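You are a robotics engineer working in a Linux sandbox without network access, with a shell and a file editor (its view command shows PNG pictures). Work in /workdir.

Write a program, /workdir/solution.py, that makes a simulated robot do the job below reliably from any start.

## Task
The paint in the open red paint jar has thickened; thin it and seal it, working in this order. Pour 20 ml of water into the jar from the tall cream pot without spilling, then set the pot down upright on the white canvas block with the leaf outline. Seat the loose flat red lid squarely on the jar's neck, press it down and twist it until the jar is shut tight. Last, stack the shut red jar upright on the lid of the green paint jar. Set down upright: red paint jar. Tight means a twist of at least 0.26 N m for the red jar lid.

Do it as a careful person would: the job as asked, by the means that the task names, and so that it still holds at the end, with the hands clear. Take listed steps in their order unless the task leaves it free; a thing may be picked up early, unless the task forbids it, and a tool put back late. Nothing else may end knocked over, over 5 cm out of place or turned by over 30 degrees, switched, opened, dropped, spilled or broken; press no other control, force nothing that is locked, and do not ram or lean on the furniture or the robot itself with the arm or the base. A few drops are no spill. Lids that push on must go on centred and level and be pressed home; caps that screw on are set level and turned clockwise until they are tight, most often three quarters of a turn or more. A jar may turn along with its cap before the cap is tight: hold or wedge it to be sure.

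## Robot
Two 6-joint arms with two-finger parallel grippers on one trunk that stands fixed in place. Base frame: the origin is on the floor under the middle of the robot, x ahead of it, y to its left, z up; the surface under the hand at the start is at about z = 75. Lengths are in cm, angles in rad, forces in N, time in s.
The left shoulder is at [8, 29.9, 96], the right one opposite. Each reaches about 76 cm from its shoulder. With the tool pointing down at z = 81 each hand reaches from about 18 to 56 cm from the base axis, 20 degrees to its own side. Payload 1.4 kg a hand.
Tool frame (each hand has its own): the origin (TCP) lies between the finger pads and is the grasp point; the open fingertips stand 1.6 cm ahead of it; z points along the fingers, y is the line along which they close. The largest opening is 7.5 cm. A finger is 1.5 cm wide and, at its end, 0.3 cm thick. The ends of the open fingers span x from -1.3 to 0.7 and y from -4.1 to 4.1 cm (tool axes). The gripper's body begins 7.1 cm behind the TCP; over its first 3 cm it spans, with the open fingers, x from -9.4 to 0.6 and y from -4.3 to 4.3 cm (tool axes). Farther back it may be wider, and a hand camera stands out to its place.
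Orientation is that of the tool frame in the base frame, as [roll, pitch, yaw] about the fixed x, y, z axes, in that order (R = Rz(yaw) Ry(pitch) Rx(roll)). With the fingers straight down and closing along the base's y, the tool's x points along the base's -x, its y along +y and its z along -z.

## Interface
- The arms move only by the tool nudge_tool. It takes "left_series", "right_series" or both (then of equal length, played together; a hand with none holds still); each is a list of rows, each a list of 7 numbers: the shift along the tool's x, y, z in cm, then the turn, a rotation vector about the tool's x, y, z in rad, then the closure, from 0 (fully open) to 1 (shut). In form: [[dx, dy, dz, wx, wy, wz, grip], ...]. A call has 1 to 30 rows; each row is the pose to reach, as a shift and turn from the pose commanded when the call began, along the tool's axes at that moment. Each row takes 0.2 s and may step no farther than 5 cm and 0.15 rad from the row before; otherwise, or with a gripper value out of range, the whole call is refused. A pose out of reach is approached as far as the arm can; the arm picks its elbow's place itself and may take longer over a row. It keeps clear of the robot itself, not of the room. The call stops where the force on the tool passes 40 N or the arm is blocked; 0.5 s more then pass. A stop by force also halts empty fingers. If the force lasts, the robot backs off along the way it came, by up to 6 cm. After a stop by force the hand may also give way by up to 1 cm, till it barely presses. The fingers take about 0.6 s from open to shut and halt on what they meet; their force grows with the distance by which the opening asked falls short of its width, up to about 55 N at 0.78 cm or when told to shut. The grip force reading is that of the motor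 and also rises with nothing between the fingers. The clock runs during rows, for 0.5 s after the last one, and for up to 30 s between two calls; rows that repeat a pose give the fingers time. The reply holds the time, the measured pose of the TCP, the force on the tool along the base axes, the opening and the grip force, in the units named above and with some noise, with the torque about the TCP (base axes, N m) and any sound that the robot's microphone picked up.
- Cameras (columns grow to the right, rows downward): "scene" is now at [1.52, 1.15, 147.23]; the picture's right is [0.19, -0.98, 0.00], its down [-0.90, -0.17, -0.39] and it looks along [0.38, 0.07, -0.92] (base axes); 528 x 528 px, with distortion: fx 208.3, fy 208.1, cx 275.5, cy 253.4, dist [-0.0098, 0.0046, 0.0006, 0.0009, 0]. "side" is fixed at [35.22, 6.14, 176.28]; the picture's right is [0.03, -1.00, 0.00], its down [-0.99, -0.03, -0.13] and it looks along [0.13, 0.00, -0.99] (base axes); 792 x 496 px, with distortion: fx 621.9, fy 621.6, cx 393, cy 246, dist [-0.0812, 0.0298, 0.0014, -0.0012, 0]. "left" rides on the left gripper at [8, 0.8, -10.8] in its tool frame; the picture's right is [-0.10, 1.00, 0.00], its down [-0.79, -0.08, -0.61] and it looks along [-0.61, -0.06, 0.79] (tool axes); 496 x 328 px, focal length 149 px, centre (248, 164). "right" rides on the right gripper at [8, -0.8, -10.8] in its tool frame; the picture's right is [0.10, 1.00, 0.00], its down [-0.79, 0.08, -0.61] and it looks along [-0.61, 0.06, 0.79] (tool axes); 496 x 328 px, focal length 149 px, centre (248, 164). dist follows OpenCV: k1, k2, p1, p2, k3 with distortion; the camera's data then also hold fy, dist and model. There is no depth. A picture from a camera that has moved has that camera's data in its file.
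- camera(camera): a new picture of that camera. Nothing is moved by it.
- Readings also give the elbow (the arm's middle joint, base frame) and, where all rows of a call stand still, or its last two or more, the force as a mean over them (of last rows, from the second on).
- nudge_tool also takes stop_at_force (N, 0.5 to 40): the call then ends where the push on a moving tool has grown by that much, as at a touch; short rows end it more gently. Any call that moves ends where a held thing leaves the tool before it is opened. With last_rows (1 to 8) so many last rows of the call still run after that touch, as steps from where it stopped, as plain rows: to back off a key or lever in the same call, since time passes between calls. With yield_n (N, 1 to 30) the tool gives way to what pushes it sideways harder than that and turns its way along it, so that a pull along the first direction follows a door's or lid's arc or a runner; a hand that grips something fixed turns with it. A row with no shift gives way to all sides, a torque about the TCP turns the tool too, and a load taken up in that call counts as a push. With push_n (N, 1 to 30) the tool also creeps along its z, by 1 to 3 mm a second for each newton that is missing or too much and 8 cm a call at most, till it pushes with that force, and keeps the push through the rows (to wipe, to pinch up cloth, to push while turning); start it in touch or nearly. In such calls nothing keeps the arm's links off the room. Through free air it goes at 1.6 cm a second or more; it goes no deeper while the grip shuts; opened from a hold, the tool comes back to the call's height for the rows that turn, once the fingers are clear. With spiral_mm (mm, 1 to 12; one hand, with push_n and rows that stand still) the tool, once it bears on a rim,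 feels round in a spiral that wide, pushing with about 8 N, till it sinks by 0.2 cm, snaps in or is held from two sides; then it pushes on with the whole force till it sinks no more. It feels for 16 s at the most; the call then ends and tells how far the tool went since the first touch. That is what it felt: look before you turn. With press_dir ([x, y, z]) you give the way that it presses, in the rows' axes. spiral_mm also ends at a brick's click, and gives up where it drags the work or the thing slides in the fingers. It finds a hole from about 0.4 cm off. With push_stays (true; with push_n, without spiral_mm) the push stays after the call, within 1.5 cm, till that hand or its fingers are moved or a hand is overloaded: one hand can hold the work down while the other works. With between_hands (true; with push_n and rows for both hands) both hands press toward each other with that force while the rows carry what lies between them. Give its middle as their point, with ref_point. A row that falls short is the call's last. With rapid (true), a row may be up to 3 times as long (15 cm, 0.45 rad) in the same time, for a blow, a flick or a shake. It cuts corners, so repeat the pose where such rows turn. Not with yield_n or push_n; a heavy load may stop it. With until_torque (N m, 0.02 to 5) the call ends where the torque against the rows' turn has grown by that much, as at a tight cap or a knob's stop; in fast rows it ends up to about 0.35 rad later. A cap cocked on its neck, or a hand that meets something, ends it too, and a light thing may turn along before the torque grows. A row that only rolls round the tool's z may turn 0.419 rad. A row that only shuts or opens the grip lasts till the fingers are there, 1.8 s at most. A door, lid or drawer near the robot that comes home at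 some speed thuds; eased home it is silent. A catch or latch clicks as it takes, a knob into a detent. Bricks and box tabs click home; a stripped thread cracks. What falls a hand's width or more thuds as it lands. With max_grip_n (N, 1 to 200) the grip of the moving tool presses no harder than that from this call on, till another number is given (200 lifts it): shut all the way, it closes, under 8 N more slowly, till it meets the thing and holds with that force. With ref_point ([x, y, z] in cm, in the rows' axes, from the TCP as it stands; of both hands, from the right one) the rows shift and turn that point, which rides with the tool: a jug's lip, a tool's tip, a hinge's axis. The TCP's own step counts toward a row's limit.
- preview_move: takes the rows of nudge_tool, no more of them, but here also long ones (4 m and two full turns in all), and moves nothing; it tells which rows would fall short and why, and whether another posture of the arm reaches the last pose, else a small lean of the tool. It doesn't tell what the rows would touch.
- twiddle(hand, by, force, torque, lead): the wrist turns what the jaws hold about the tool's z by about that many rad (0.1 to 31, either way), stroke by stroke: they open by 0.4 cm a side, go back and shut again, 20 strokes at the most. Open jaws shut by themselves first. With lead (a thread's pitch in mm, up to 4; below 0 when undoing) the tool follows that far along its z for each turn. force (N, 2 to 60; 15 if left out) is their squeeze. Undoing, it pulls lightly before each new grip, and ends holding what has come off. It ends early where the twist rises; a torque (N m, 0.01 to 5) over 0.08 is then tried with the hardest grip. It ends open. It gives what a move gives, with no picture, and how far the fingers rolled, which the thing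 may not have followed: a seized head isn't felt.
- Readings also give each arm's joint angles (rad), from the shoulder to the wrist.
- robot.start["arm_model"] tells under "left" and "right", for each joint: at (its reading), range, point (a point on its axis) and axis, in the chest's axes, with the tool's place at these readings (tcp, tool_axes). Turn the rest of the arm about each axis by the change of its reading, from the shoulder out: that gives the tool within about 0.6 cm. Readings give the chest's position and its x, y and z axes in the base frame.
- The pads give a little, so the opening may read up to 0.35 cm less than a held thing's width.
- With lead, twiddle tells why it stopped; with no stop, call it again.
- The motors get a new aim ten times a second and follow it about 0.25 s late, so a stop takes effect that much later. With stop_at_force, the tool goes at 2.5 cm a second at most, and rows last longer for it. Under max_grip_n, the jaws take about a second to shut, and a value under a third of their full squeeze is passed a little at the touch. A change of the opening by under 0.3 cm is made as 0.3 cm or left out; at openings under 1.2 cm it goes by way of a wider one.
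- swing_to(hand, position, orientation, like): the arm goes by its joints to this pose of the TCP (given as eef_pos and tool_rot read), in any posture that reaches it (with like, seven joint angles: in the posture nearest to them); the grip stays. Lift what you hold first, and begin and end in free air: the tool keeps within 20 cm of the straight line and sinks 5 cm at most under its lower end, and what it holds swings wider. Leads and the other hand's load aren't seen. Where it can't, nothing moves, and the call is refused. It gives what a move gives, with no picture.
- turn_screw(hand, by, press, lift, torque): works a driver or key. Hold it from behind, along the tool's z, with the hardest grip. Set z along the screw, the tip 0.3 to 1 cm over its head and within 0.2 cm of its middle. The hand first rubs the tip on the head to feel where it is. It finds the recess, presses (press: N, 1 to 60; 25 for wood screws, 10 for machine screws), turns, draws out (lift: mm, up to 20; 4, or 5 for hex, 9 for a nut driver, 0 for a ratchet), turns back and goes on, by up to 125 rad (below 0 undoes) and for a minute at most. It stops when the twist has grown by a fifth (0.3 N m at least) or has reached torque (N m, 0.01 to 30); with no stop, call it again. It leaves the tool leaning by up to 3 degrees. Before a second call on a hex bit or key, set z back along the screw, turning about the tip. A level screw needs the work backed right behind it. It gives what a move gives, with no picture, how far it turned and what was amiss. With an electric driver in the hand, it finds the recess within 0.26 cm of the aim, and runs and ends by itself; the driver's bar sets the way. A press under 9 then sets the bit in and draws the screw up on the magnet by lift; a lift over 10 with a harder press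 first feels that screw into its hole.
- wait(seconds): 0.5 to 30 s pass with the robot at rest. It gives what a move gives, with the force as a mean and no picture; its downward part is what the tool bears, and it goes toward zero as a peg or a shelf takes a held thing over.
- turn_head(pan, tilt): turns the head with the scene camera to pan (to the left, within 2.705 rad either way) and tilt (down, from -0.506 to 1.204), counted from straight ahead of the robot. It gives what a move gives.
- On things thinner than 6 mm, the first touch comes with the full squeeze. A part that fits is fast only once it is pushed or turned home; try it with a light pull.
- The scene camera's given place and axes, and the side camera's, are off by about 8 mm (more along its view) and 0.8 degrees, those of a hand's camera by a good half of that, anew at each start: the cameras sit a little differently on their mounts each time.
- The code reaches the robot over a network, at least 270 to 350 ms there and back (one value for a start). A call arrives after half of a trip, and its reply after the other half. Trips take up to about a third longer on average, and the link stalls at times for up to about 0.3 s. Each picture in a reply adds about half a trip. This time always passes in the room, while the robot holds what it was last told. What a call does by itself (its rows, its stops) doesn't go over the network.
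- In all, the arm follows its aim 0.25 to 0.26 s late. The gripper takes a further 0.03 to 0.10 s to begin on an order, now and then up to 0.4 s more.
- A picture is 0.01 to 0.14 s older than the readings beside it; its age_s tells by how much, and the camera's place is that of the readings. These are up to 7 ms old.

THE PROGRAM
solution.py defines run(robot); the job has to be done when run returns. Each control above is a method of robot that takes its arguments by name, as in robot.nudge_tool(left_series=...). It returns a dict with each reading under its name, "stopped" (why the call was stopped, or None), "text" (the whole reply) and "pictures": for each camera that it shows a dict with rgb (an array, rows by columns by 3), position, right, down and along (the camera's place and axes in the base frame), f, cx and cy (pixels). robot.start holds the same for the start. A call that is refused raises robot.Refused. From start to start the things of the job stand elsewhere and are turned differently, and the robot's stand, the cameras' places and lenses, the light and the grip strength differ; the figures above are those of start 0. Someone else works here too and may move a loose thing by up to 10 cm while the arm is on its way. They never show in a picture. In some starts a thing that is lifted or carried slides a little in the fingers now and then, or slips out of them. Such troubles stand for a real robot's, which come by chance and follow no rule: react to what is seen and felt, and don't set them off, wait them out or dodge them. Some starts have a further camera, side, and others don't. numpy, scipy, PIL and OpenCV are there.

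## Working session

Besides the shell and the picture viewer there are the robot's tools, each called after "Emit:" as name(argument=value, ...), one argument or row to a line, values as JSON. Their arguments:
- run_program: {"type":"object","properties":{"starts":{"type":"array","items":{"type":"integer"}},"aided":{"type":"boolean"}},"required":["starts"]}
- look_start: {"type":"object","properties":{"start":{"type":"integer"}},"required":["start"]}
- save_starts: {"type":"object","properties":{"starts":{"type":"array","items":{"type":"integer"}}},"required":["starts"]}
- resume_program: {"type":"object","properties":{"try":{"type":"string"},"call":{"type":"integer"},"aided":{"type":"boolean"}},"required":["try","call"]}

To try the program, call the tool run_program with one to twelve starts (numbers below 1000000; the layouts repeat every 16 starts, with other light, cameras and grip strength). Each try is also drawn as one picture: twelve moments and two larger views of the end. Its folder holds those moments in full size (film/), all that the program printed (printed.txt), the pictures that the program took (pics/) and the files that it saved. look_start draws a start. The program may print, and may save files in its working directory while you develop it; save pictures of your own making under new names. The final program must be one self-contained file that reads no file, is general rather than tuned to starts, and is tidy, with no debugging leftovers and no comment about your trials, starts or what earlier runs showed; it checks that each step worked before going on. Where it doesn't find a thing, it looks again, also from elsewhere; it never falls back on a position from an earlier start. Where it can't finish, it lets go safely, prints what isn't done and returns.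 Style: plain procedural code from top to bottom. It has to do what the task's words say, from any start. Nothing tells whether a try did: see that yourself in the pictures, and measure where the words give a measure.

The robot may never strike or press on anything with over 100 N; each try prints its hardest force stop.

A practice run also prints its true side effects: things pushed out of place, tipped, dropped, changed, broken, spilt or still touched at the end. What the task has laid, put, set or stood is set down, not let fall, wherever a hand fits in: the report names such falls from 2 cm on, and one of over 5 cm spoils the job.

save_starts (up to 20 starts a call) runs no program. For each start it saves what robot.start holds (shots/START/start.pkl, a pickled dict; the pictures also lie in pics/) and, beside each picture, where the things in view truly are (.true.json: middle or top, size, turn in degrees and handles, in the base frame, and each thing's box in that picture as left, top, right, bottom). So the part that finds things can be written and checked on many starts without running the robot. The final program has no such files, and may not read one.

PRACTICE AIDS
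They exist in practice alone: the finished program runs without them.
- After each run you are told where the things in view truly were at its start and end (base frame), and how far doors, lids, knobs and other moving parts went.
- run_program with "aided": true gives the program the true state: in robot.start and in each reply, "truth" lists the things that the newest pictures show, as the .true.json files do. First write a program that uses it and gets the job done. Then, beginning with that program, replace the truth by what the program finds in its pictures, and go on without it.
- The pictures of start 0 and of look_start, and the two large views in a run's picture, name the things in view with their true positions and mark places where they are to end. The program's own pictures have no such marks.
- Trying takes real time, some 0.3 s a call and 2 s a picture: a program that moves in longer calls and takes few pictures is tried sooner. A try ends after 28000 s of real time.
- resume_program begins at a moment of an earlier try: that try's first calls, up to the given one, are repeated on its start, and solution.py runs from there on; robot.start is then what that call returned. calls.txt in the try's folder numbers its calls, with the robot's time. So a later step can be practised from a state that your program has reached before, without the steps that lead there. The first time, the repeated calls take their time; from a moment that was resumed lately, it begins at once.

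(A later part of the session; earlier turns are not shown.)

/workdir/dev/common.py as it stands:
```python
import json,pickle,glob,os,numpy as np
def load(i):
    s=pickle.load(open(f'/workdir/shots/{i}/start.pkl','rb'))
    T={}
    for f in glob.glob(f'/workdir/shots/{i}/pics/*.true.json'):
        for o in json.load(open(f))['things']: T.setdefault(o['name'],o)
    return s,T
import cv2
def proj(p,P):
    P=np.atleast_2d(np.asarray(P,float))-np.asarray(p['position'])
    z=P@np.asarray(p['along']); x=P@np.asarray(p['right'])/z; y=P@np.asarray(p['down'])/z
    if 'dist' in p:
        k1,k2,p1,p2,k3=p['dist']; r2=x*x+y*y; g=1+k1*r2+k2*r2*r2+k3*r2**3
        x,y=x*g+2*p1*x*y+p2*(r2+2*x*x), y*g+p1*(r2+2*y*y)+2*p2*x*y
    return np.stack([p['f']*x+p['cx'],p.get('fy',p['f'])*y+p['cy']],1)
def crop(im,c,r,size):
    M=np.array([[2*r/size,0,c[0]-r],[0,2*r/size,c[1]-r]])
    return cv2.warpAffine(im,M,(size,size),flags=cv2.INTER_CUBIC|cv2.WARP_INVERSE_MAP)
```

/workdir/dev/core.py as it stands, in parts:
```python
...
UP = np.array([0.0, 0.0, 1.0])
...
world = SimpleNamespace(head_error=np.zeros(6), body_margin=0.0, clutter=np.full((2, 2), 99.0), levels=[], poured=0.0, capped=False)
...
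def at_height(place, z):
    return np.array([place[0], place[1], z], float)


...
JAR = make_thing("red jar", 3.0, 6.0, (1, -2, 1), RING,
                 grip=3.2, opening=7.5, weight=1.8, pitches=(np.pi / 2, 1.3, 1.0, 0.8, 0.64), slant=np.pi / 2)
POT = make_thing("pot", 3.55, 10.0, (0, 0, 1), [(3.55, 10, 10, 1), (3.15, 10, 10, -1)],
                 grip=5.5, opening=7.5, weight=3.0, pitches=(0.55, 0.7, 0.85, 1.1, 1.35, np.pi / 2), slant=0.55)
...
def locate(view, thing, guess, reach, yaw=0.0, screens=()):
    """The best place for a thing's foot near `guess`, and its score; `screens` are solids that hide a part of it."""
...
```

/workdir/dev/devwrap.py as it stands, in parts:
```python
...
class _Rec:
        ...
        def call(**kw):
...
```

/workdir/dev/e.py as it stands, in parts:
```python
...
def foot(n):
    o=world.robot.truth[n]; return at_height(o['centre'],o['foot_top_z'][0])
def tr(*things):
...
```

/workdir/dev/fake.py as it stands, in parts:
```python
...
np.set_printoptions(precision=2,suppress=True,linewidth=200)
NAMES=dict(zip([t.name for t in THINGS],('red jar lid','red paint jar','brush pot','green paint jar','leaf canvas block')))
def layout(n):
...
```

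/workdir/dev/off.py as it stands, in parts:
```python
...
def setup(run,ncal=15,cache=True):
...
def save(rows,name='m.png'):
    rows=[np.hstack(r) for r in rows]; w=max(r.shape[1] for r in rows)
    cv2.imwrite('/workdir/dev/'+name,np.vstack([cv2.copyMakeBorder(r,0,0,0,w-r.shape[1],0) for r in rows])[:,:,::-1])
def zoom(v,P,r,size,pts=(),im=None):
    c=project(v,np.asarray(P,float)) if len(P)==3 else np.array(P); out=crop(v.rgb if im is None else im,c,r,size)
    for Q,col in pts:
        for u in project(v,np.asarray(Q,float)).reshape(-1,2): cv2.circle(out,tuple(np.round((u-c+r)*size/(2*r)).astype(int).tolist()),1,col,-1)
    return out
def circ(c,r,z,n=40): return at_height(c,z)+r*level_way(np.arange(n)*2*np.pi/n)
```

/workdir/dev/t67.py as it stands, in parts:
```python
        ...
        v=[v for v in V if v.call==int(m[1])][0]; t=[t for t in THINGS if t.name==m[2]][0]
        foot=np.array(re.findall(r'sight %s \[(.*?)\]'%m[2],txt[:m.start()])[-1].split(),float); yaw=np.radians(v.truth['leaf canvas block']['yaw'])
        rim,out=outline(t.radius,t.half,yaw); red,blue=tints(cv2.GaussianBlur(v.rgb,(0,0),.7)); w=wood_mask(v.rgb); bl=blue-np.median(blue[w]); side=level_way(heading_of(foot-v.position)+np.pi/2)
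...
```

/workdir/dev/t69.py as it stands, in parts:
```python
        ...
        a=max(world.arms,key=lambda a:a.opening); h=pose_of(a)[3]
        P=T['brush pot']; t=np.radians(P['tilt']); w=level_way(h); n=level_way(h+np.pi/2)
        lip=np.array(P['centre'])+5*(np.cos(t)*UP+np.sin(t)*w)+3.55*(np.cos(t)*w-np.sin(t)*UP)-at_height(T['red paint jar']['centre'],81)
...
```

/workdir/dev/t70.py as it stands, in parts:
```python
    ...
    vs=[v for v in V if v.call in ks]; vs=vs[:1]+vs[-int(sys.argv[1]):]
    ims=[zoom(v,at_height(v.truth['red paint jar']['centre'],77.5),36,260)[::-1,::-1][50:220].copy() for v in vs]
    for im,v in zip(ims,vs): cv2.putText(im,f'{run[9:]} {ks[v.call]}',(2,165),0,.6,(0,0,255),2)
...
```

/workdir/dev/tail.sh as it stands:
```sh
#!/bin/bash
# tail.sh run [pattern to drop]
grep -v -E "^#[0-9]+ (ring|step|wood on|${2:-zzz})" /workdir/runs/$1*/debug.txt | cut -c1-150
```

```bash
cd /workdir/dev && ./tail.sh 057_start301 | grep -v -E "tilt|gap" | head -60; echo; ./tail.sh 057_start305 | grep -v -E "tilt|gap" | head -150; cat devwrap.py
```

```text
#46 calibration: 91 pairs of pictures agree within 0.54 px
#53 sight leaf canvas [ 32.69 -32.13  75.  ] moved [-0.64  0.54  0.  ] score 1.00
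#53 canvas wood 0.00 blank 1.00 marks 1138 round 0.21
#57 sight red jar [36.91  7.57 75.  ] moved [0.24 0.24 0.  ] score 0.55
#57 plan left p0.55 [36.91  7.57 75.  ] True h -1.75 sw 0.0 side -0.80 bare -0.72
#60 sight red jar [37.07  7.71 75.  ] moved [0.16 0.14 0.  ] score 0.58
#64 sight pot [ 39.89 -12.51  75.  ] moved [ 0.04 -0.22  0.  ] score 0.60
#74 pot drop -0.52 score 0.20 other 0.12
#76 pot drop -0.52 score 0.18 other 0.10
#83 pot drop -0.48 score 0.24 other 0.12
#86 (5.9/2.0) #86 level 1.84 poured 0.0
#133 (7.7/2.7) #133 level 2.53 poured 17.2
#133 poured 17 ml
#134 the level shows 17 ml instead of 20 ml
#145 set down pot: [ 0.21 -0.23  0.27  0.   -0.02]
#151 sight pot [ 33.13 -33.19  76.6 ] moved [ 0.44 -1.06  0.  ] score 0.28
#151 the pot isn't where it was
#154 no hand can bring the pot to [ 33.  -32.3  76.6]
#156 no hand can bring the pot to [ 33.  -32.3  76.6]
#158 no hand can bring the pot to [ 33.  -32.3  76.6]
#160 no hand can bring the pot to [ 33.  -32.3  76.6]
#162 no hand can bring the pot to [ 33.  -32.3  76.6]
#164 no hand can bring the pot to [ 33.  -32.3  76.6]
#166 no hand can bring the pot to [ 33.  -32.3  76.6]
#166 not done: standing the pot on the leaf canvas; shutting the red jar tight; stacking the red jar on the green jar
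#166 cpu 64

#46 calibration: 91 pairs of pictures agree within 0.48 px
#53 sight leaf canvas [ 17.77 -44.99  75.  ] moved [-0.56 -0.32  0.  ] score 0.81
#53 canvas wood 0.00 blank 0.82 marks 1318 round 0.17
#56 sight red jar [40.59 -0.72 75.  ] moved [0.92 0.28 0.  ] score 0.54
#56 plan left p0.7 [40.59 -0.72 75.  ] True h -2.44 sw -0.4 side -2.94 bare -2.50
#60 sight red jar [40.71 -0.98 75.  ] moved [ 0.12 -0.26  0.  ] score 0.62
#64 sight pot [ 30.07 -20.75  75.  ] moved [ 0.22 -1.1   0.  ] score 0.29
#64 the pot isn't where it was
#71 sight leaf canvas [ 17.79 -45.11  75.  ] moved [-0.54 -0.44  0.  ] score 0.81
#71 canvas wood 0.00 blank 0.82 marks 1352 round 0.17
#74 sight red jar [40.63 -0.74 75.  ] moved [0.96 0.26 0.  ] score 0.59
#74 plan right p0.7 [40.63 -0.74 75.  ] True h 2.27 sw 0.4 side 3.22 bare -2.51
#77 sight red jar [40.77 -0.94 75.  ] moved [ 0.14 -0.2   0.  ] score 0.61
#81 sight pot [ 29.85 -19.67  75.  ] moved [ 0.   -0.02  0.  ] score 0.93
#91 pot drop -0.32 score 0.19 other 0.03
#93 pot drop -0.20 score 0.20 other 0.02
#99 pot drop 3.48 score 0.04 other 0.04
#99 the pot has slid by 3.8 cm between the fingers
#100   [100] left hand out of reach, approached as far as the arm can : row 8 (row 8: the arm would meet the robot's body; short by 0.5 cm and 0.0 rad
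#100 the left arm fell short
#102   [102] STOPPED stopped in row 16 (right hand): the held thing left the tool; the commanded pose is now the measured one
#102   [102] stopped in row 16 (right hand) : the held thing left the tool; the commanded pose is now the measured one
#102 the pot slipped from the right hand
#111 sight leaf canvas [ 17.85 -45.15  75.  ] moved [-0.48 -0.48  0.  ] score 0.82
#111 canvas wood 0.00 blank 0.85 marks 1368 round 0.18
#114 sight red jar [40.61 -0.72 75.  ] moved [0.94 0.28 0.  ] score 0.61
#114 plan left p0.7 [40.61 -0.72 75.  ] True h -2.44 sw -0.4 side -2.94 bare -2.54
#118 sight red jar [40.69 -0.98 75.  ] moved [ 0.08 -0.26  0.  ] score 0.62
#122 sight pot [ 31.69 -20.88  75.  ] moved [ 0.26 -1.14  0.  ] score 0.30
#122 the pot isn't where it was
#129 sight leaf canvas [ 17.83 -45.15  75.  ] moved [-0.5  -0.48  0.  ] score 0.82
#129 canvas wood 0.00 blank 0.84 marks 1350 round 0.16
#132 sight red jar [40.59 -0.76 75.  ] moved [0.92 0.24 0.  ] score 0.56
#132 plan left p0.7 [40.59 -0.76 75.  ] True h -2.44 sw -0.4 side -2.94 bare -2.52
#136 sight red jar [40.71 -1.   75.  ] moved [ 0.12 -0.24  0.  ] score 0.61
#140 sight pot [ 31.75 -20.86  75.  ] moved [ 0.32 -1.12  0.  ] score 0.35
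#154 pot drop -0.56 score 0.19 other 0.10
#156 pot drop -0.44 score 0.22 other 0.09
#163 pot drop -0.32 score 0.25 other 0.10
#166 (7.9/1.9) #166 level 1.73 poured 0.0
#228 (9.4/2.5) #228 level 2.58 poured 20.4
#228 poured 20 ml
#234 set down pot: [-0.38  0.05 -0.11 -0.01  0.01]
#242 sight pot [48.22 -2.64 75.  ] moved [-1.78  1.36  0.  ] score 0.79
#252 pot drop -1.00 score 0.24 other 0.23
#254 pot drop -0.36 score 0.30 other 0.28
#254 the pot has slid by 0.6 cm between the fingers
#264 set down pot: [-0.16 -0.68 -0.46 -0.01 -0.03]
#275 sight pot [47.73 -6.53 75.  ] moved [0.14 0.1  0.  ] score 0.86
#282 pot drop -0.16 score 0.35 other 0.17
#284 pot drop -0.20 score 0.38 other 0.18
#292 set down pot: [-0.03  0.01  0.21  0.    0.  ]
#298 sight pot [ 18.1  -47.85  76.6 ] moved [0.14 0.06 0.  ] score 0.67
#298 pot on canvas at [2.88 1.39 1.6 ]
#302 sight red lid [27.49 -6.43 75.  ] moved [-0.14  0.22  0.  ] score 0.92
#313 sight red jar [40.53 -0.88 75.  ] moved [1.2  0.12 0.  ] score 0.46
#313 lid in hand [-0.06 -0.    1.87] [0.22 0.04 1.87] 0.81
#320 touch [-0.1  -0.1  -0.11]
#321 mouth [-0.1 -0.1  0. ] off [-0.83  0.74  6.  ] 0.30
#327 touch [ 0.03  0.13 -0.02]
#333 touch [ 0.    0.13 -0.02]
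#339 touch [-0.03  0.   -0.03]
#345 touch [-0.   -0.07 -0.04]
#351 touch [-0.02  0.14 -0.01]
#357 touch [-0.05  0.15 -0.01]
#363 touch [ 0.01  0.02 -0.04]
#369 touch [ 0.05  0.09 -0.04]
#374 sight red jar [40.59 -0.92 75.  ] moved [ 0.06 -0.04  0.  ] score 0.44
#374 lid in hand [0.22 0.04 1.87] [0.21 0.06 1.87] 0.83
#381 touch [ 0.13  0.01 -0.14]
#382 mouth [-0.08 -0.14  0.  ] off [-0.61  0.89  6.  ] 0.30
#388 touch [-0.03  0.01 -0.  ]
#394 touch [ 0.04  0.03 -0.02]
#400 touch [-0.09  0.05 -0.01]
#404 touch [ 0.02  0.04 -0.01]
#410 touch [ 0.18  0.   -0.  ]
#416 touch [-0.04 -0.1   0.03]
#422 touch [-0.06  0.05  0.01]
#428 touch [-0.03  0.11  0.01]
#433 sight red jar [40.65 -0.98 75.  ] moved [ 0.06 -0.06  0.  ] score 0.45
#433 lid in hand [0.21 0.06 1.87] [0.21 0.06 1.87] 0.83
#440 touch [-0.02  0.02 -0.11]
#441 mouth [-0.16  0.    0.  ] off [-0.68  0.75  6.  ] 0.31
#447 touch [-0.05 -0.01 -0.01]
#451 touch [ 0.06  0.06 -0.03]
#457 touch [ 0.01  0.03 -0.  ]
#463 touch [-0.07  0.07 -0.02]
#469 touch [-0.12 -0.03 -0.02]
#475 touch [-0.1   0.01 -0.06]
#481 touch [-0.06  0.02 -0.01]
#487 touch [0.27 0.26 0.02]
#492 sight red jar [40.65 -1.02 75.  ] moved [-0.   -0.04  0.  ] score 0.45
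#492 lid in hand [0.21 0.06 1.87] [0.21 0.06 1.87] 0.85
#497 touch [-0.1  -0.02 -0.13]
#498 mouth [-0.12 -0.02  0.  ] off [-0.8   0.73  6.  ] 0.31
#503 touch [-0.04  0.08 -0.01]
#509 touch [ 0.05 -0.08 -0.02]
#515 touch [-0.08 -0.01 -0.03]
#521 touch [-0.03  0.09 -0.  ]
#527 touch [-0.03  0.08 -0.01]
#532 touch [-0.07 -0.08 -0.05]
#538 touch [-0.11 -0.06 -0.03]
#544 touch [ 0.09  0.17 -0.02]
#549 sight red jar [40.71 -1.1  75.  ] moved [ 0.06 -0.08  0.  ] score 0.45
#549 lid in hand [0.21 0.06 1.87] [0.22 0.04 1.87] 0.84
#554 touch [-0.11 -0.09 -0.16]
#555 mouth [-0.12 -0.02  0.  ] off [-0.82  0.64  6.  ] 0.30
#561 touch [-0.1   0.06  0.  ]
#567 touch [-0.12  0.07 -0.01]
#573 touch [-0.05  0.   -0.02]
#579 touch [-0.12 -0.03 -0.04]
#585 touch [-0.04  0.06 -0.  ]
#591 touch [-0.09 -0.01 -0.01]
#597 touch [-0.08 -0.08 -0.01]
#603 touch [-0.15  0.15  0.02]
#605 the lid doesn't go down over the neck
#611 set down red lid: [-0.06 -0.08 -0.08 -0.    0.  ]
#624 sight red lid [27.45 -6.33 75.  ] moved [-0.18  0.24  0.  ] score 0.91
#634 sight red jar [40.73 -1.15 75.  ] moved [1.06 0.18 0.  ] score 0.46
#634 lid in hand [-0.13 -0.    1.77] [0.1  0.04 1.77] 0.81
#641 touch [-0.04  0.07 -0.11]
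#642 mouth [-0.18  0.06  0.  ] off [-0.66  0.75  6.  ] 0.29
#648 touch [ 0.02  0.02 -0.02]
#654 touch [-0.16  0.05 -0.04]
#660 touch [-0.05  0.02 -0.02]
#666 touch [-0.   -0.07 -0.04]
#672 touch [ 0.11  0.01 -0.03]
#678 touch [-0.09  0.02 -0.03]
#684 touch [ 0.   -0.05 -0.02]
#689 touch [ 0.06  0.04 -0.01]
#694 sight red jar [40.75 -1.19 75.  ] moved [ 0.02 -0.04  0.  ] score 0.44
#694 lid in hand [0.1  0.04 1.77] [0.11 0.05 1.77] 0.81
#700 touch [-0.04 -0.09 -0.14]
#701 mouth [-0.16  0.    0.  ] off [-0.69  0.64  6.  ] 0.29
#707 touch [-0.02  0.13 -0.01]
#712 touch [ 0.06 -0.1  -0.02]
#717 touch [-0.08  0.05 -0.01]
#723 touch [-0.11  0.17  0.04]
#729 touch [ 0.13  0.03 -0.01]
#735 touch [ 0.03 -0.06 -0.02]
#741 touch [0.08 0.21 0.02]
#747 touch [-0.03  0.14 -0.04]
#752 sight red jar [40.69 -1.21 75.  ] moved [-0.06 -0.02  0.  ] score 0.43
#752 lid in hand [0.11 0.05 1.77] [0.06 0.05 1.77] 0.80
#759 touch [-0.12 -0.03 -0.12]
#760 mouth [-0.04 -0.08  0.  ] off [-0.9  0.8  6. ] 0.31
#765 touch [-0.03  0.09 -0.03]
#769 touch [ 0.06 -0.01 -0.03]
#774 touch [-0.02  0.05 -0.06]
#779 touch [-0.01 -0.06 -0.06]


# ================= dev wrapper: record / replay =================
import pickle as _pk, traceback as _tb, os as _os, time as _tm
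class _Rec:
    def __init__(s, robot, replay=None):
        s.r=robot; s.log=[]; s.Refused=robot.Refused; s.start=robot.start; s.old=[]
        if replay:
            D=_pk.load(open(f'/workdir/runs/{replay[0]}/log.pkl','rb')); s.start=D['start']; s.old=D['log'][:replay[1]]
        s.truth={o['name']:o for o in s.start.get('truth',[])}
    def __getattr__(s,name):
        def call(**kw):
            k=len(s.log)
            if k<len(s.old):
                e=s.old[k]
                if e['name']!=name: raise SystemExit(f'replay mismatch at {k+1}: {name} vs {e["name"]}')
                r=e['reply']
            else:
                try: r=getattr(s.r,name)(**kw)
                except s.Refused as x: r=x.args; print('  REFUSED',name,x)
            s.log.append(dict(name=name,kw=kw,reply=r))
            if isinstance(r,tuple): raise s.Refused(*r)
            for o in r.get('truth',[]): s.truth[o['name']]=o
            if k>=len(s.old):
                if r.get('stopped'): print(f'  [{k+1}] STOPPED',r['stopped'])
                for key in r:
                    if key not in _KNOWN and not any(key.endswith(e) for e in _ENDS): print(f'  [{k+1}]',key,':',r[key])
            return r
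        return call
_KNOWN={'stopped','stops so far','text','time_s','chest position','chest axes','head pan, tilt','truth','pictures','taken'}
_ENDS=('_eef_pos','_tool_rot','_ft_force','_ft_torque','_gripper_width','_gripper_force','joint angles','_elbow','mean force',"z of")
_main=globals().get('experiment') or run
def run(robot):
    import builtins
    np.set_printoptions(precision=2,suppress=True,linewidth=200)
    rec=_Rec(robot,globals().get('REPLAY')); t=_tm.process_time()
    _f=open('debug.txt','w')
    def _p(*a,**k):
        if len(rec.log)<len(rec.old): return
        builtins.print(f'#{len(rec.log)}',*a,**k,file=_f,flush=True)
        if not str(a[0]).startswith(('gap','sight','set down','level','pot drop','tilt','touch','lid in','twisted','meeting','turned','stacked','pot on','wood','plan ','ring','(','canvas w','mouth','calib','cpu')): builtins.print(f'#{len(rec.log)}',*a,**k)
    globals()['print']=_p
    try: _main(rec)
    finally:
        _pk.dump(dict(start=rec.start,log=rec.log),open('log.pkl','wb')); print('cpu',round(_tm.process_time()-t))
```

```bash
cd /workdir/dev && ./tail.sh 057_start305 | grep -v -E "tilt|gap|touch" | tail -60 | cut -c1-110 | tail -32; cat > t71.py <<'EOF'
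# show pictures at calls: t71.py run call[:thing] ...
from off import *
import sys
N={'pot':'brush pot','jar':'red paint jar','lid':'red jar lid','green':'green paint jar','canvas':'leaf canvas block'}
ims=[]
for a in sys.argv[1:]:
    if '_' in a: D,V,T=setup(a); continue
    k,_,t=a.partition(':'); v=[v for v in V if v.call==int(k)][0]
    im=v.rgb.copy()
    if t:
        o=v.truth[N[t]]; print(k,o['centre'],o['tilt'],'cam',v.position)
        im=zoom(v,at_height(o['centre'],o['foot_top_z'][1]-1),55,400)
    im=cv2.resize(im,None,fx=400/im.shape[0],fy=400/im.shape[0]) if im.shape[0]!=400 else im
    cv2.putText(im,a,(2,20),0,.6,(0,0,255),2); ims.append(im)
save([ims[i:i+3] for i in range(0,len(ims),3)])
EOF
python3 t71.py 057_start301 151 057_start305 64 122 81 99 321
```

```text
#1272 mouth [-0.24  0.14  0.  ] off [-0.58  0.7   6.  ] 0.32
#1320 sight red jar [41.08 -1.65 75.  ] moved [-0.08  0.1   0.  ] score 0.42
#1320 lid in hand [-0.02  0.06  1.87] [-0.02  0.06  1.87] 0.80
#1328 mouth [-0.1  -0.04  0.  ] off [-0.74  0.91  6.  ] 0.34
#1380 sight red jar [41.12 -1.67 75.  ] moved [ 0.04 -0.02  0.  ] score 0.44
#1380 lid in hand [-0.02  0.06  1.87] [-0.02  0.06  1.87] 0.80
#1388 mouth [-0.12 -0.12  0.  ] off [-0.63  1.03  6.  ] 0.36
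#1439 sight red jar [41.2  -1.73 75.  ] moved [ 0.08 -0.06  0.  ] score 0.42
#1439 lid in hand [-0.02  0.06  1.87] [-0.02  0.06  1.87] 0.79
#1447 mouth [-0.12 -0.02  0.  ] off [-0.75  1.07  6.  ] 0.34
#1498 sight red jar [41.24 -1.75 75.  ] moved [ 0.04 -0.02  0.  ] score 0.43
#1498 lid in hand [-0.02  0.06  1.87] [-0.02  0.06  1.87] 0.82
#1506 mouth [-0.06 -0.1   0.  ] off [-0.67  0.96  6.  ] 0.33
#1543 twisted: [ 0.84 -0.33 -0.14 -0.01 -0.02] T [-0.06  0.06  0.05] F [4.9 2.2 6.8]
#1544 meeting [ 43.89 -13.88  84.  ] [ 43.89 -13.88  85.7   -1.05   0.1 ]
#1579 turned 1.40 twist 0.08
#1607 turned 1.40 twist 0.09
#1619 turned 0.28 twist 0.30
#1621 turned 0.34 twist 0.34
#1623 turned 0.40 twist 0.38
#1625 turned 0.46 twist 0.45
#1627 turned 0.52 twist 0.51
#1629 turned 0.58 twist 0.50
#1631 turned 0.64 twist 0.57
#1633 turned 0.70 twist 0.91
#1635 the lid is tight: 0.91 N m read
#1640 sight green jar [ 36.73 -27.33  75.  ] moved [ 0.14 -0.56  0.  ] score 0.96
#1643 set down red jar: [-0.02 -0.13 -0.13 -0.01  0.  ]
#1649 sight red jar [ 36.61 -27.33  81.3 ] moved [-0.12  0.    0.  ] score 0.68
#1649 stacked off by [-0.12  0.    6.3 ]
#1650 done
#1650 cpu 50
```

View /workdir/dev/m.png

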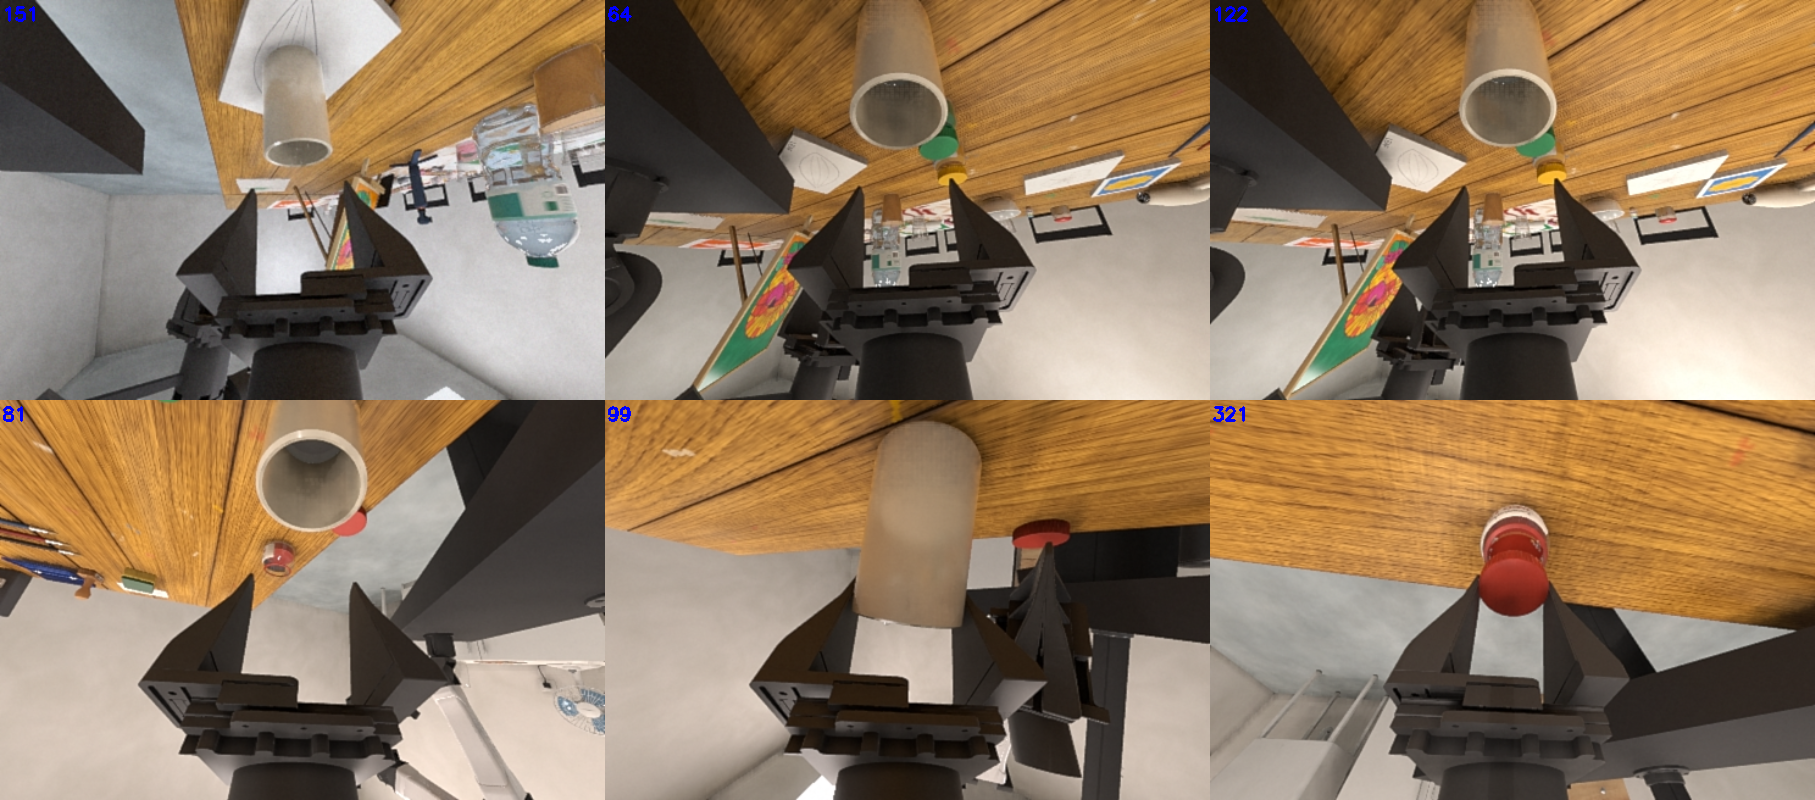

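```bash
cd /workdir/dev && cat > t72.py <<'EOF'
from off import *
D,V,T=setup('057_start305')
print([(a.name,a.offsets*100,a.sag,a.mount[0]-a.read_mount[0]) for a in world.arms])
ims=[]
for k in (64,81,140):
    v=[v for v in V if v.call==k][0]; o=v.truth['brush pot']; f0=at_height(o['centre'],75)
    out=[]
    for dz in (-1.5,-1,-.5,0,.5,1,1.5):
        f,s=locate(v,POT,f0+dz*UP,3.2); out.append(f'{dz}:{s:.2f} {(f-f0)[:2]}')
    print(k,v.camera,v.position-f0,*out,sep='\n   ')
    f,s=locate(v,POT,f0,3.2)
    ims.append(zoom(v,f0+10*UP,55,500,[(circ(f,3.55,85),(255,0,0)),(circ(f,3.15,85),(0,255,0))]))
ims2=[]
for k in (313,321,1506):
    v=[v for v in V if v.call==k][0]; o=v.truth['red paint jar']; f0=at_height(o['centre'],75)
    print(k,v.camera,f0,v.truth['red jar lid']['centre'],v.truth['red jar lid']['tilt'])
    out=[]
    for dz in (-1.5,-1,-.5,0,.5,1,1.5):
        f,s=locate(v,JAR,f0+dz*UP,3.2); out.append(f'{dz}:{s:.2f} {(f-f0)[:2]}')
    print(*out,sep='\n   ')
    f,s=locate(v,JAR,f0,3.2)
    ims2.append(zoom(v,f0+5*UP,45,500,[(circ(f,2.55,79.7),(255,255,0)),(circ(f,2.25,79.7),(0,255,0))]))
save([ims,ims2])
EOF
python3 t72.py; cat t37.py
```

```text
[('left', array([ 0.09, -0.34,  0.58,  3.54,  3.95, -3.86]), np.float64(-0.005573227115941133), array([ 0.96,  0.17, -1.01])), ('right', array([-0.05, -0.06,  0.84,  1.08,  0.07, 10.03]), np.float64(0.0002480404014311066), array([-0.39,  0.  ,  0.46]))]
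64
   left
   [-3.21 10.8  20.89]
   -1.5:0.25 [-0.34 -2.56]
   -1:0.24 [-0.36 -1.94]
   -0.5:0.25 [ 0.22 -0.42]
   0:0.29 [-0.22 -0.74]
   0.5:0.81 [-0.38  0.22]
   1:0.80 [-0.48  0.66]
   1.5:0.24 [-0.98  1.36]
81
   right
   [-2.9  -8.35 20.78]
   -1.5:0.27 [-0.38  2.14]
   -1:0.29 [-0.4   1.62]
   -0.5:0.32 [-0.36  0.9 ]
   0:0.93 [-0.46  0.34]
   0.5:0.63 [-0.54  0.02]
   1:0.29 [-0.94 -0.74]
   1.5:0.23 [-1.08 -1.34]
140
   left
   [-3.37 10.46 21.06]
   -1.5:0.24 [-0.22 -2.58]
   -1:0.25 [-0.12 -2.04]
   -0.5:0.27 [-0.18 -1.4 ]
   0:0.35 [-0.14 -0.76]
   0.5:0.85 [-0.34  0.14]
   1:0.88 [-0.46  0.56]
   1.5:0.27 [-0.96  1.2 ]
313 right [41.1 -1.6 75. ] [35.6, 2.2, 85.5] 1
-1.5:0.25 [-0.38  0.62]
   -1:0.29 [-0.44  0.7 ]
   -0.5:0.41 [-0.56  0.72]
   0:0.46 [-0.58  0.7 ]
   0.5:0.41 [-0.58  0.7 ]
   1:0.20 [-0.62  0.72]
   1.5:0.04 [ 3.24 -1.78]
321 right [41.1 -1.6 75. ] [40.1, -0.6, 81.7] 0
-1.5:0.23 [-0.9   0.82]
   -1:0.28 [-0.84  0.72]
   -0.5:0.33 [-0.76  0.64]
   0:0.33 [-0.66  0.6 ]
   0.5:0.29 [-0.56  0.56]
   1:0.22 [-0.44  0.52]
   1.5:0.17 [-0.26  0.52]
1506 right [41.9 -2.5 75. ] [41.1, -1.3, 81.7] 1
-1.5:0.22 [-0.96  0.9 ]
   -1:0.28 [-0.9   0.74]
   -0.5:0.35 [-0.8   0.68]
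   0:0.37 [-0.68  0.62]
   0.5:0.32 [-0.56  0.58]
   1:0.25 [-0.46  0.54]
   1.5:0.19 [-0.3   0.52]
from off import *
import sys
D,V,T=setup(sys.argv[1]); a=getattr(world,sys.argv[4]); last=None
for k in range(int(sys.argv[2]),min(int(sys.argv[3]),len(D['log']))+1):
    e=D['log'][k-1]
    if e['name']=='camera' or isinstance(e['reply'],tuple): continue
    read_arm(a,e['reply']); T={o['name']:o for o in e['reply'].get('truth',[])}
    s=' '.join(f"{T[n]['centre']} y{T[n]['yaw']:.0f} t{T[n]['tilt']}" for n in sys.argv[5:] if n in T)
    if s!=last: print(k,pose_of(a),a.opening,'Fz',a.force[2],s)
    last=s
```

View /workdir/dev/m.png

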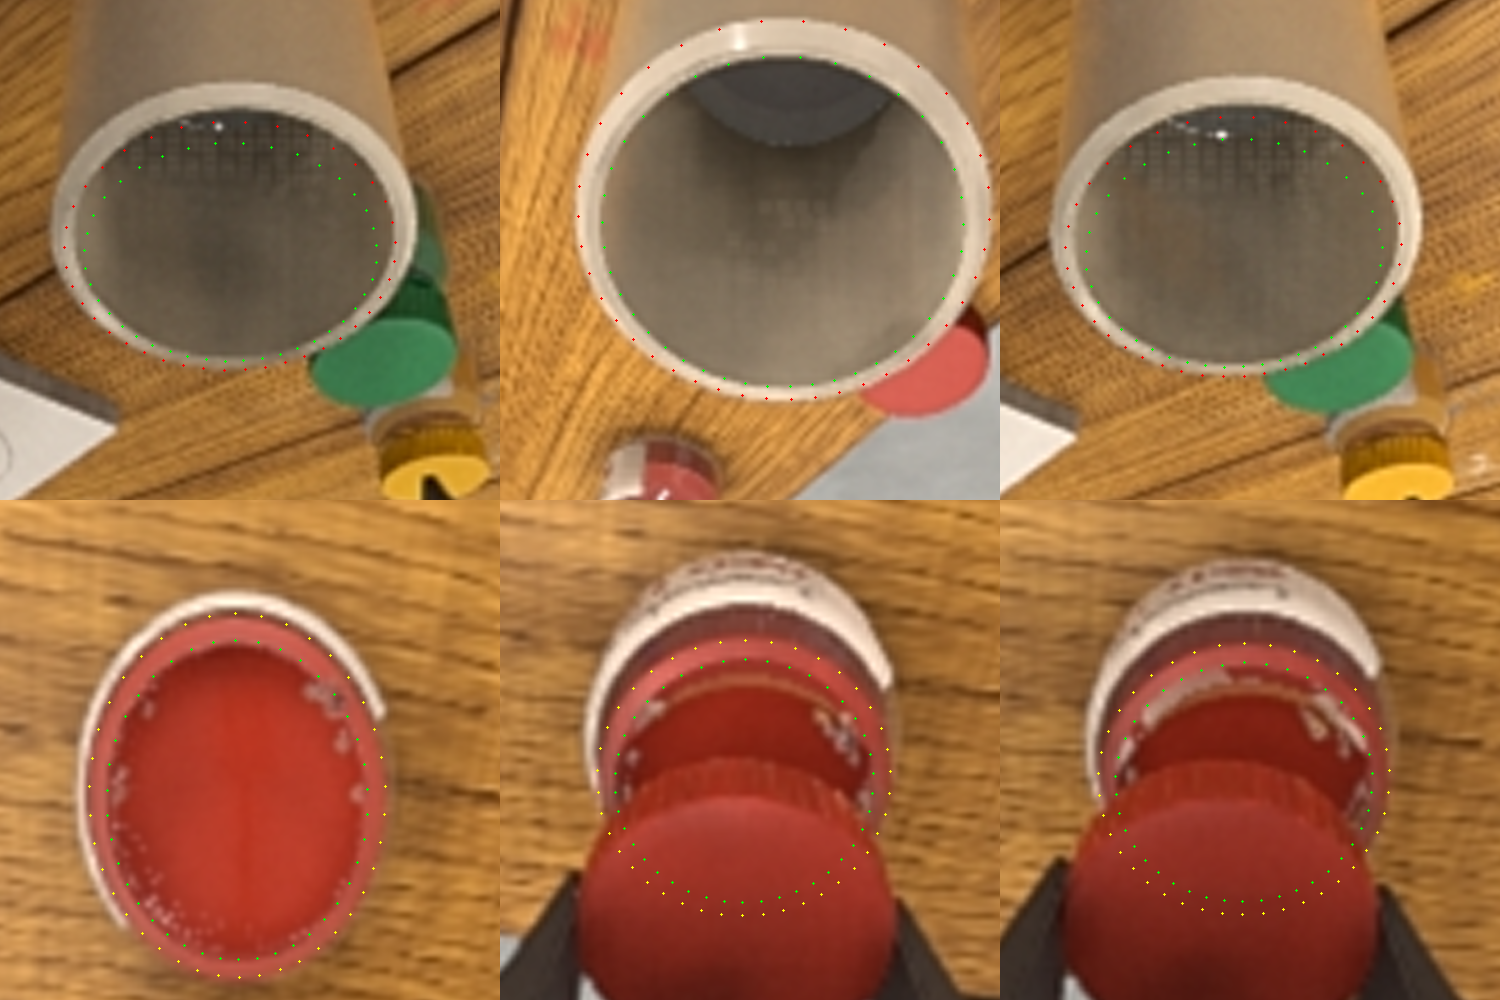

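```bash
cd /workdir/dev; ls cache; ls -d ../runs/*/log.pkl | wc -l; df -h /workdir | tail -1
```

```text
007_start0.pkl
007_start1.pkl
007_start5.pkl
007_start6.pkl
008_start13.pkl
010_start13.pkl
012_start13.pkl
014_start13.pkl
015_start13.pkl
016_start13.pkl
019_start13.pkl
020_start13.pkl
021_start13.pkl
023_start13.pkl
026_start13.pkl
027_start96.pkl
027_start97.pkl
028_start100.pkl
028_start101.pkl
028_start102.pkl
028_start103.pkl
028_start104.pkl
028_start105.pkl
028_start106.pkl
028_start107.pkl
028_start108.pkl
028_start110.pkl
028_start98.pkl
028_start99.pkl
032_start103.pkl
032_start104.pkl
033_start103.pkl
033_start104.pkl
034_start103.pkl
035_start103.pkl
036_start100.pkl
036_start101.pkl
036_start96.pkl
036_start98.pkl
037_start96.pkl
038_start100.pkl
038_start101.pkl
038_start96.pkl
038_start97.pkl
038_start98.pkl
038_start99.pkl
039_start101.pkl
040_start102.pkl
040_start104.pkl
040_start105.pkl
040_start106.pkl
040_start108.pkl
040_start97.pkl
041_start97.pkl
042_start101.pkl
042_start103.pkl
042_start105.pkl
042_start107.pkl
042_start110.pkl
042_start98.pkl
047_start203.pkl
047_start205.pkl
047_start206.pkl
047_start207.pkl
047_start208.pkl
047_start209.pkl
047_start210.pkl
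047_start211.pkl
047_start212.pkl
047_start213.pkl
047_start214.pkl
047_start215.pkl
048_start211.pkl
049_start203.pkl
050_start214.pkl
051_start214.pkl
052_start203.pkl
053_start203.pkl
054_start211.pkl
057_start300.pkl
057_start301.pkl
057_start302.pkl
057_start303.pkl
057_start304.pkl
057_start305.pkl
057_start306.pkl
057_start307.pkl
057_start308.pkl
057_start309.pkl
057_start310.pkl
057_start312.pkl
chart0.pkl
chart1.pkl
chart10.pkl
chart11.pkl
chart12.pkl
chart13.pkl
chart14.pkl
chart15.pkl
chart2.pkl
chart3.pkl
chart4.pkl
chart5.pkl
chart6.pkl
chart7.pkl
chart8.pkl
chart9.pkl
real_047_start203.pkl
real_047_start205.pkl
real_047_start206.pkl
real_047_start207.pkl
real_047_start208.pkl
real_047_start209.pkl
real_047_start210.pkl
real_047_start211.pkl
real_047_start212.pkl
real_047_start213.pkl
real_047_start214.pkl
real_047_start215.pkl
scenes.pkl
true_007_start0.pkl
true_007_start1.pkl
true_007_start5.pkl
true_007_start6.pkl
114
/dev/vda        252G  5.7G   76G   7% /
```

```bash
cd /workdir/dev && cat > t73.py <<'EOF'
from off import *
import sys
rows=[]
for run in sys.argv[1:]:
    D,V,T=setup(run); r=[]
    for a in world.arms:
        H=[v for v in V if v.arm is a][:7]
        g=np.max([v.rgb for v in H],0)
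        r.append(cv2.resize(g[120:220,170:326],None,fx=5,fy=5,interpolation=cv2.INTER_CUBIC))
    rows.append(r)
save(rows)
EOF
python3 t73.py 057_start305 057_start301
```

```text
(no output)
```

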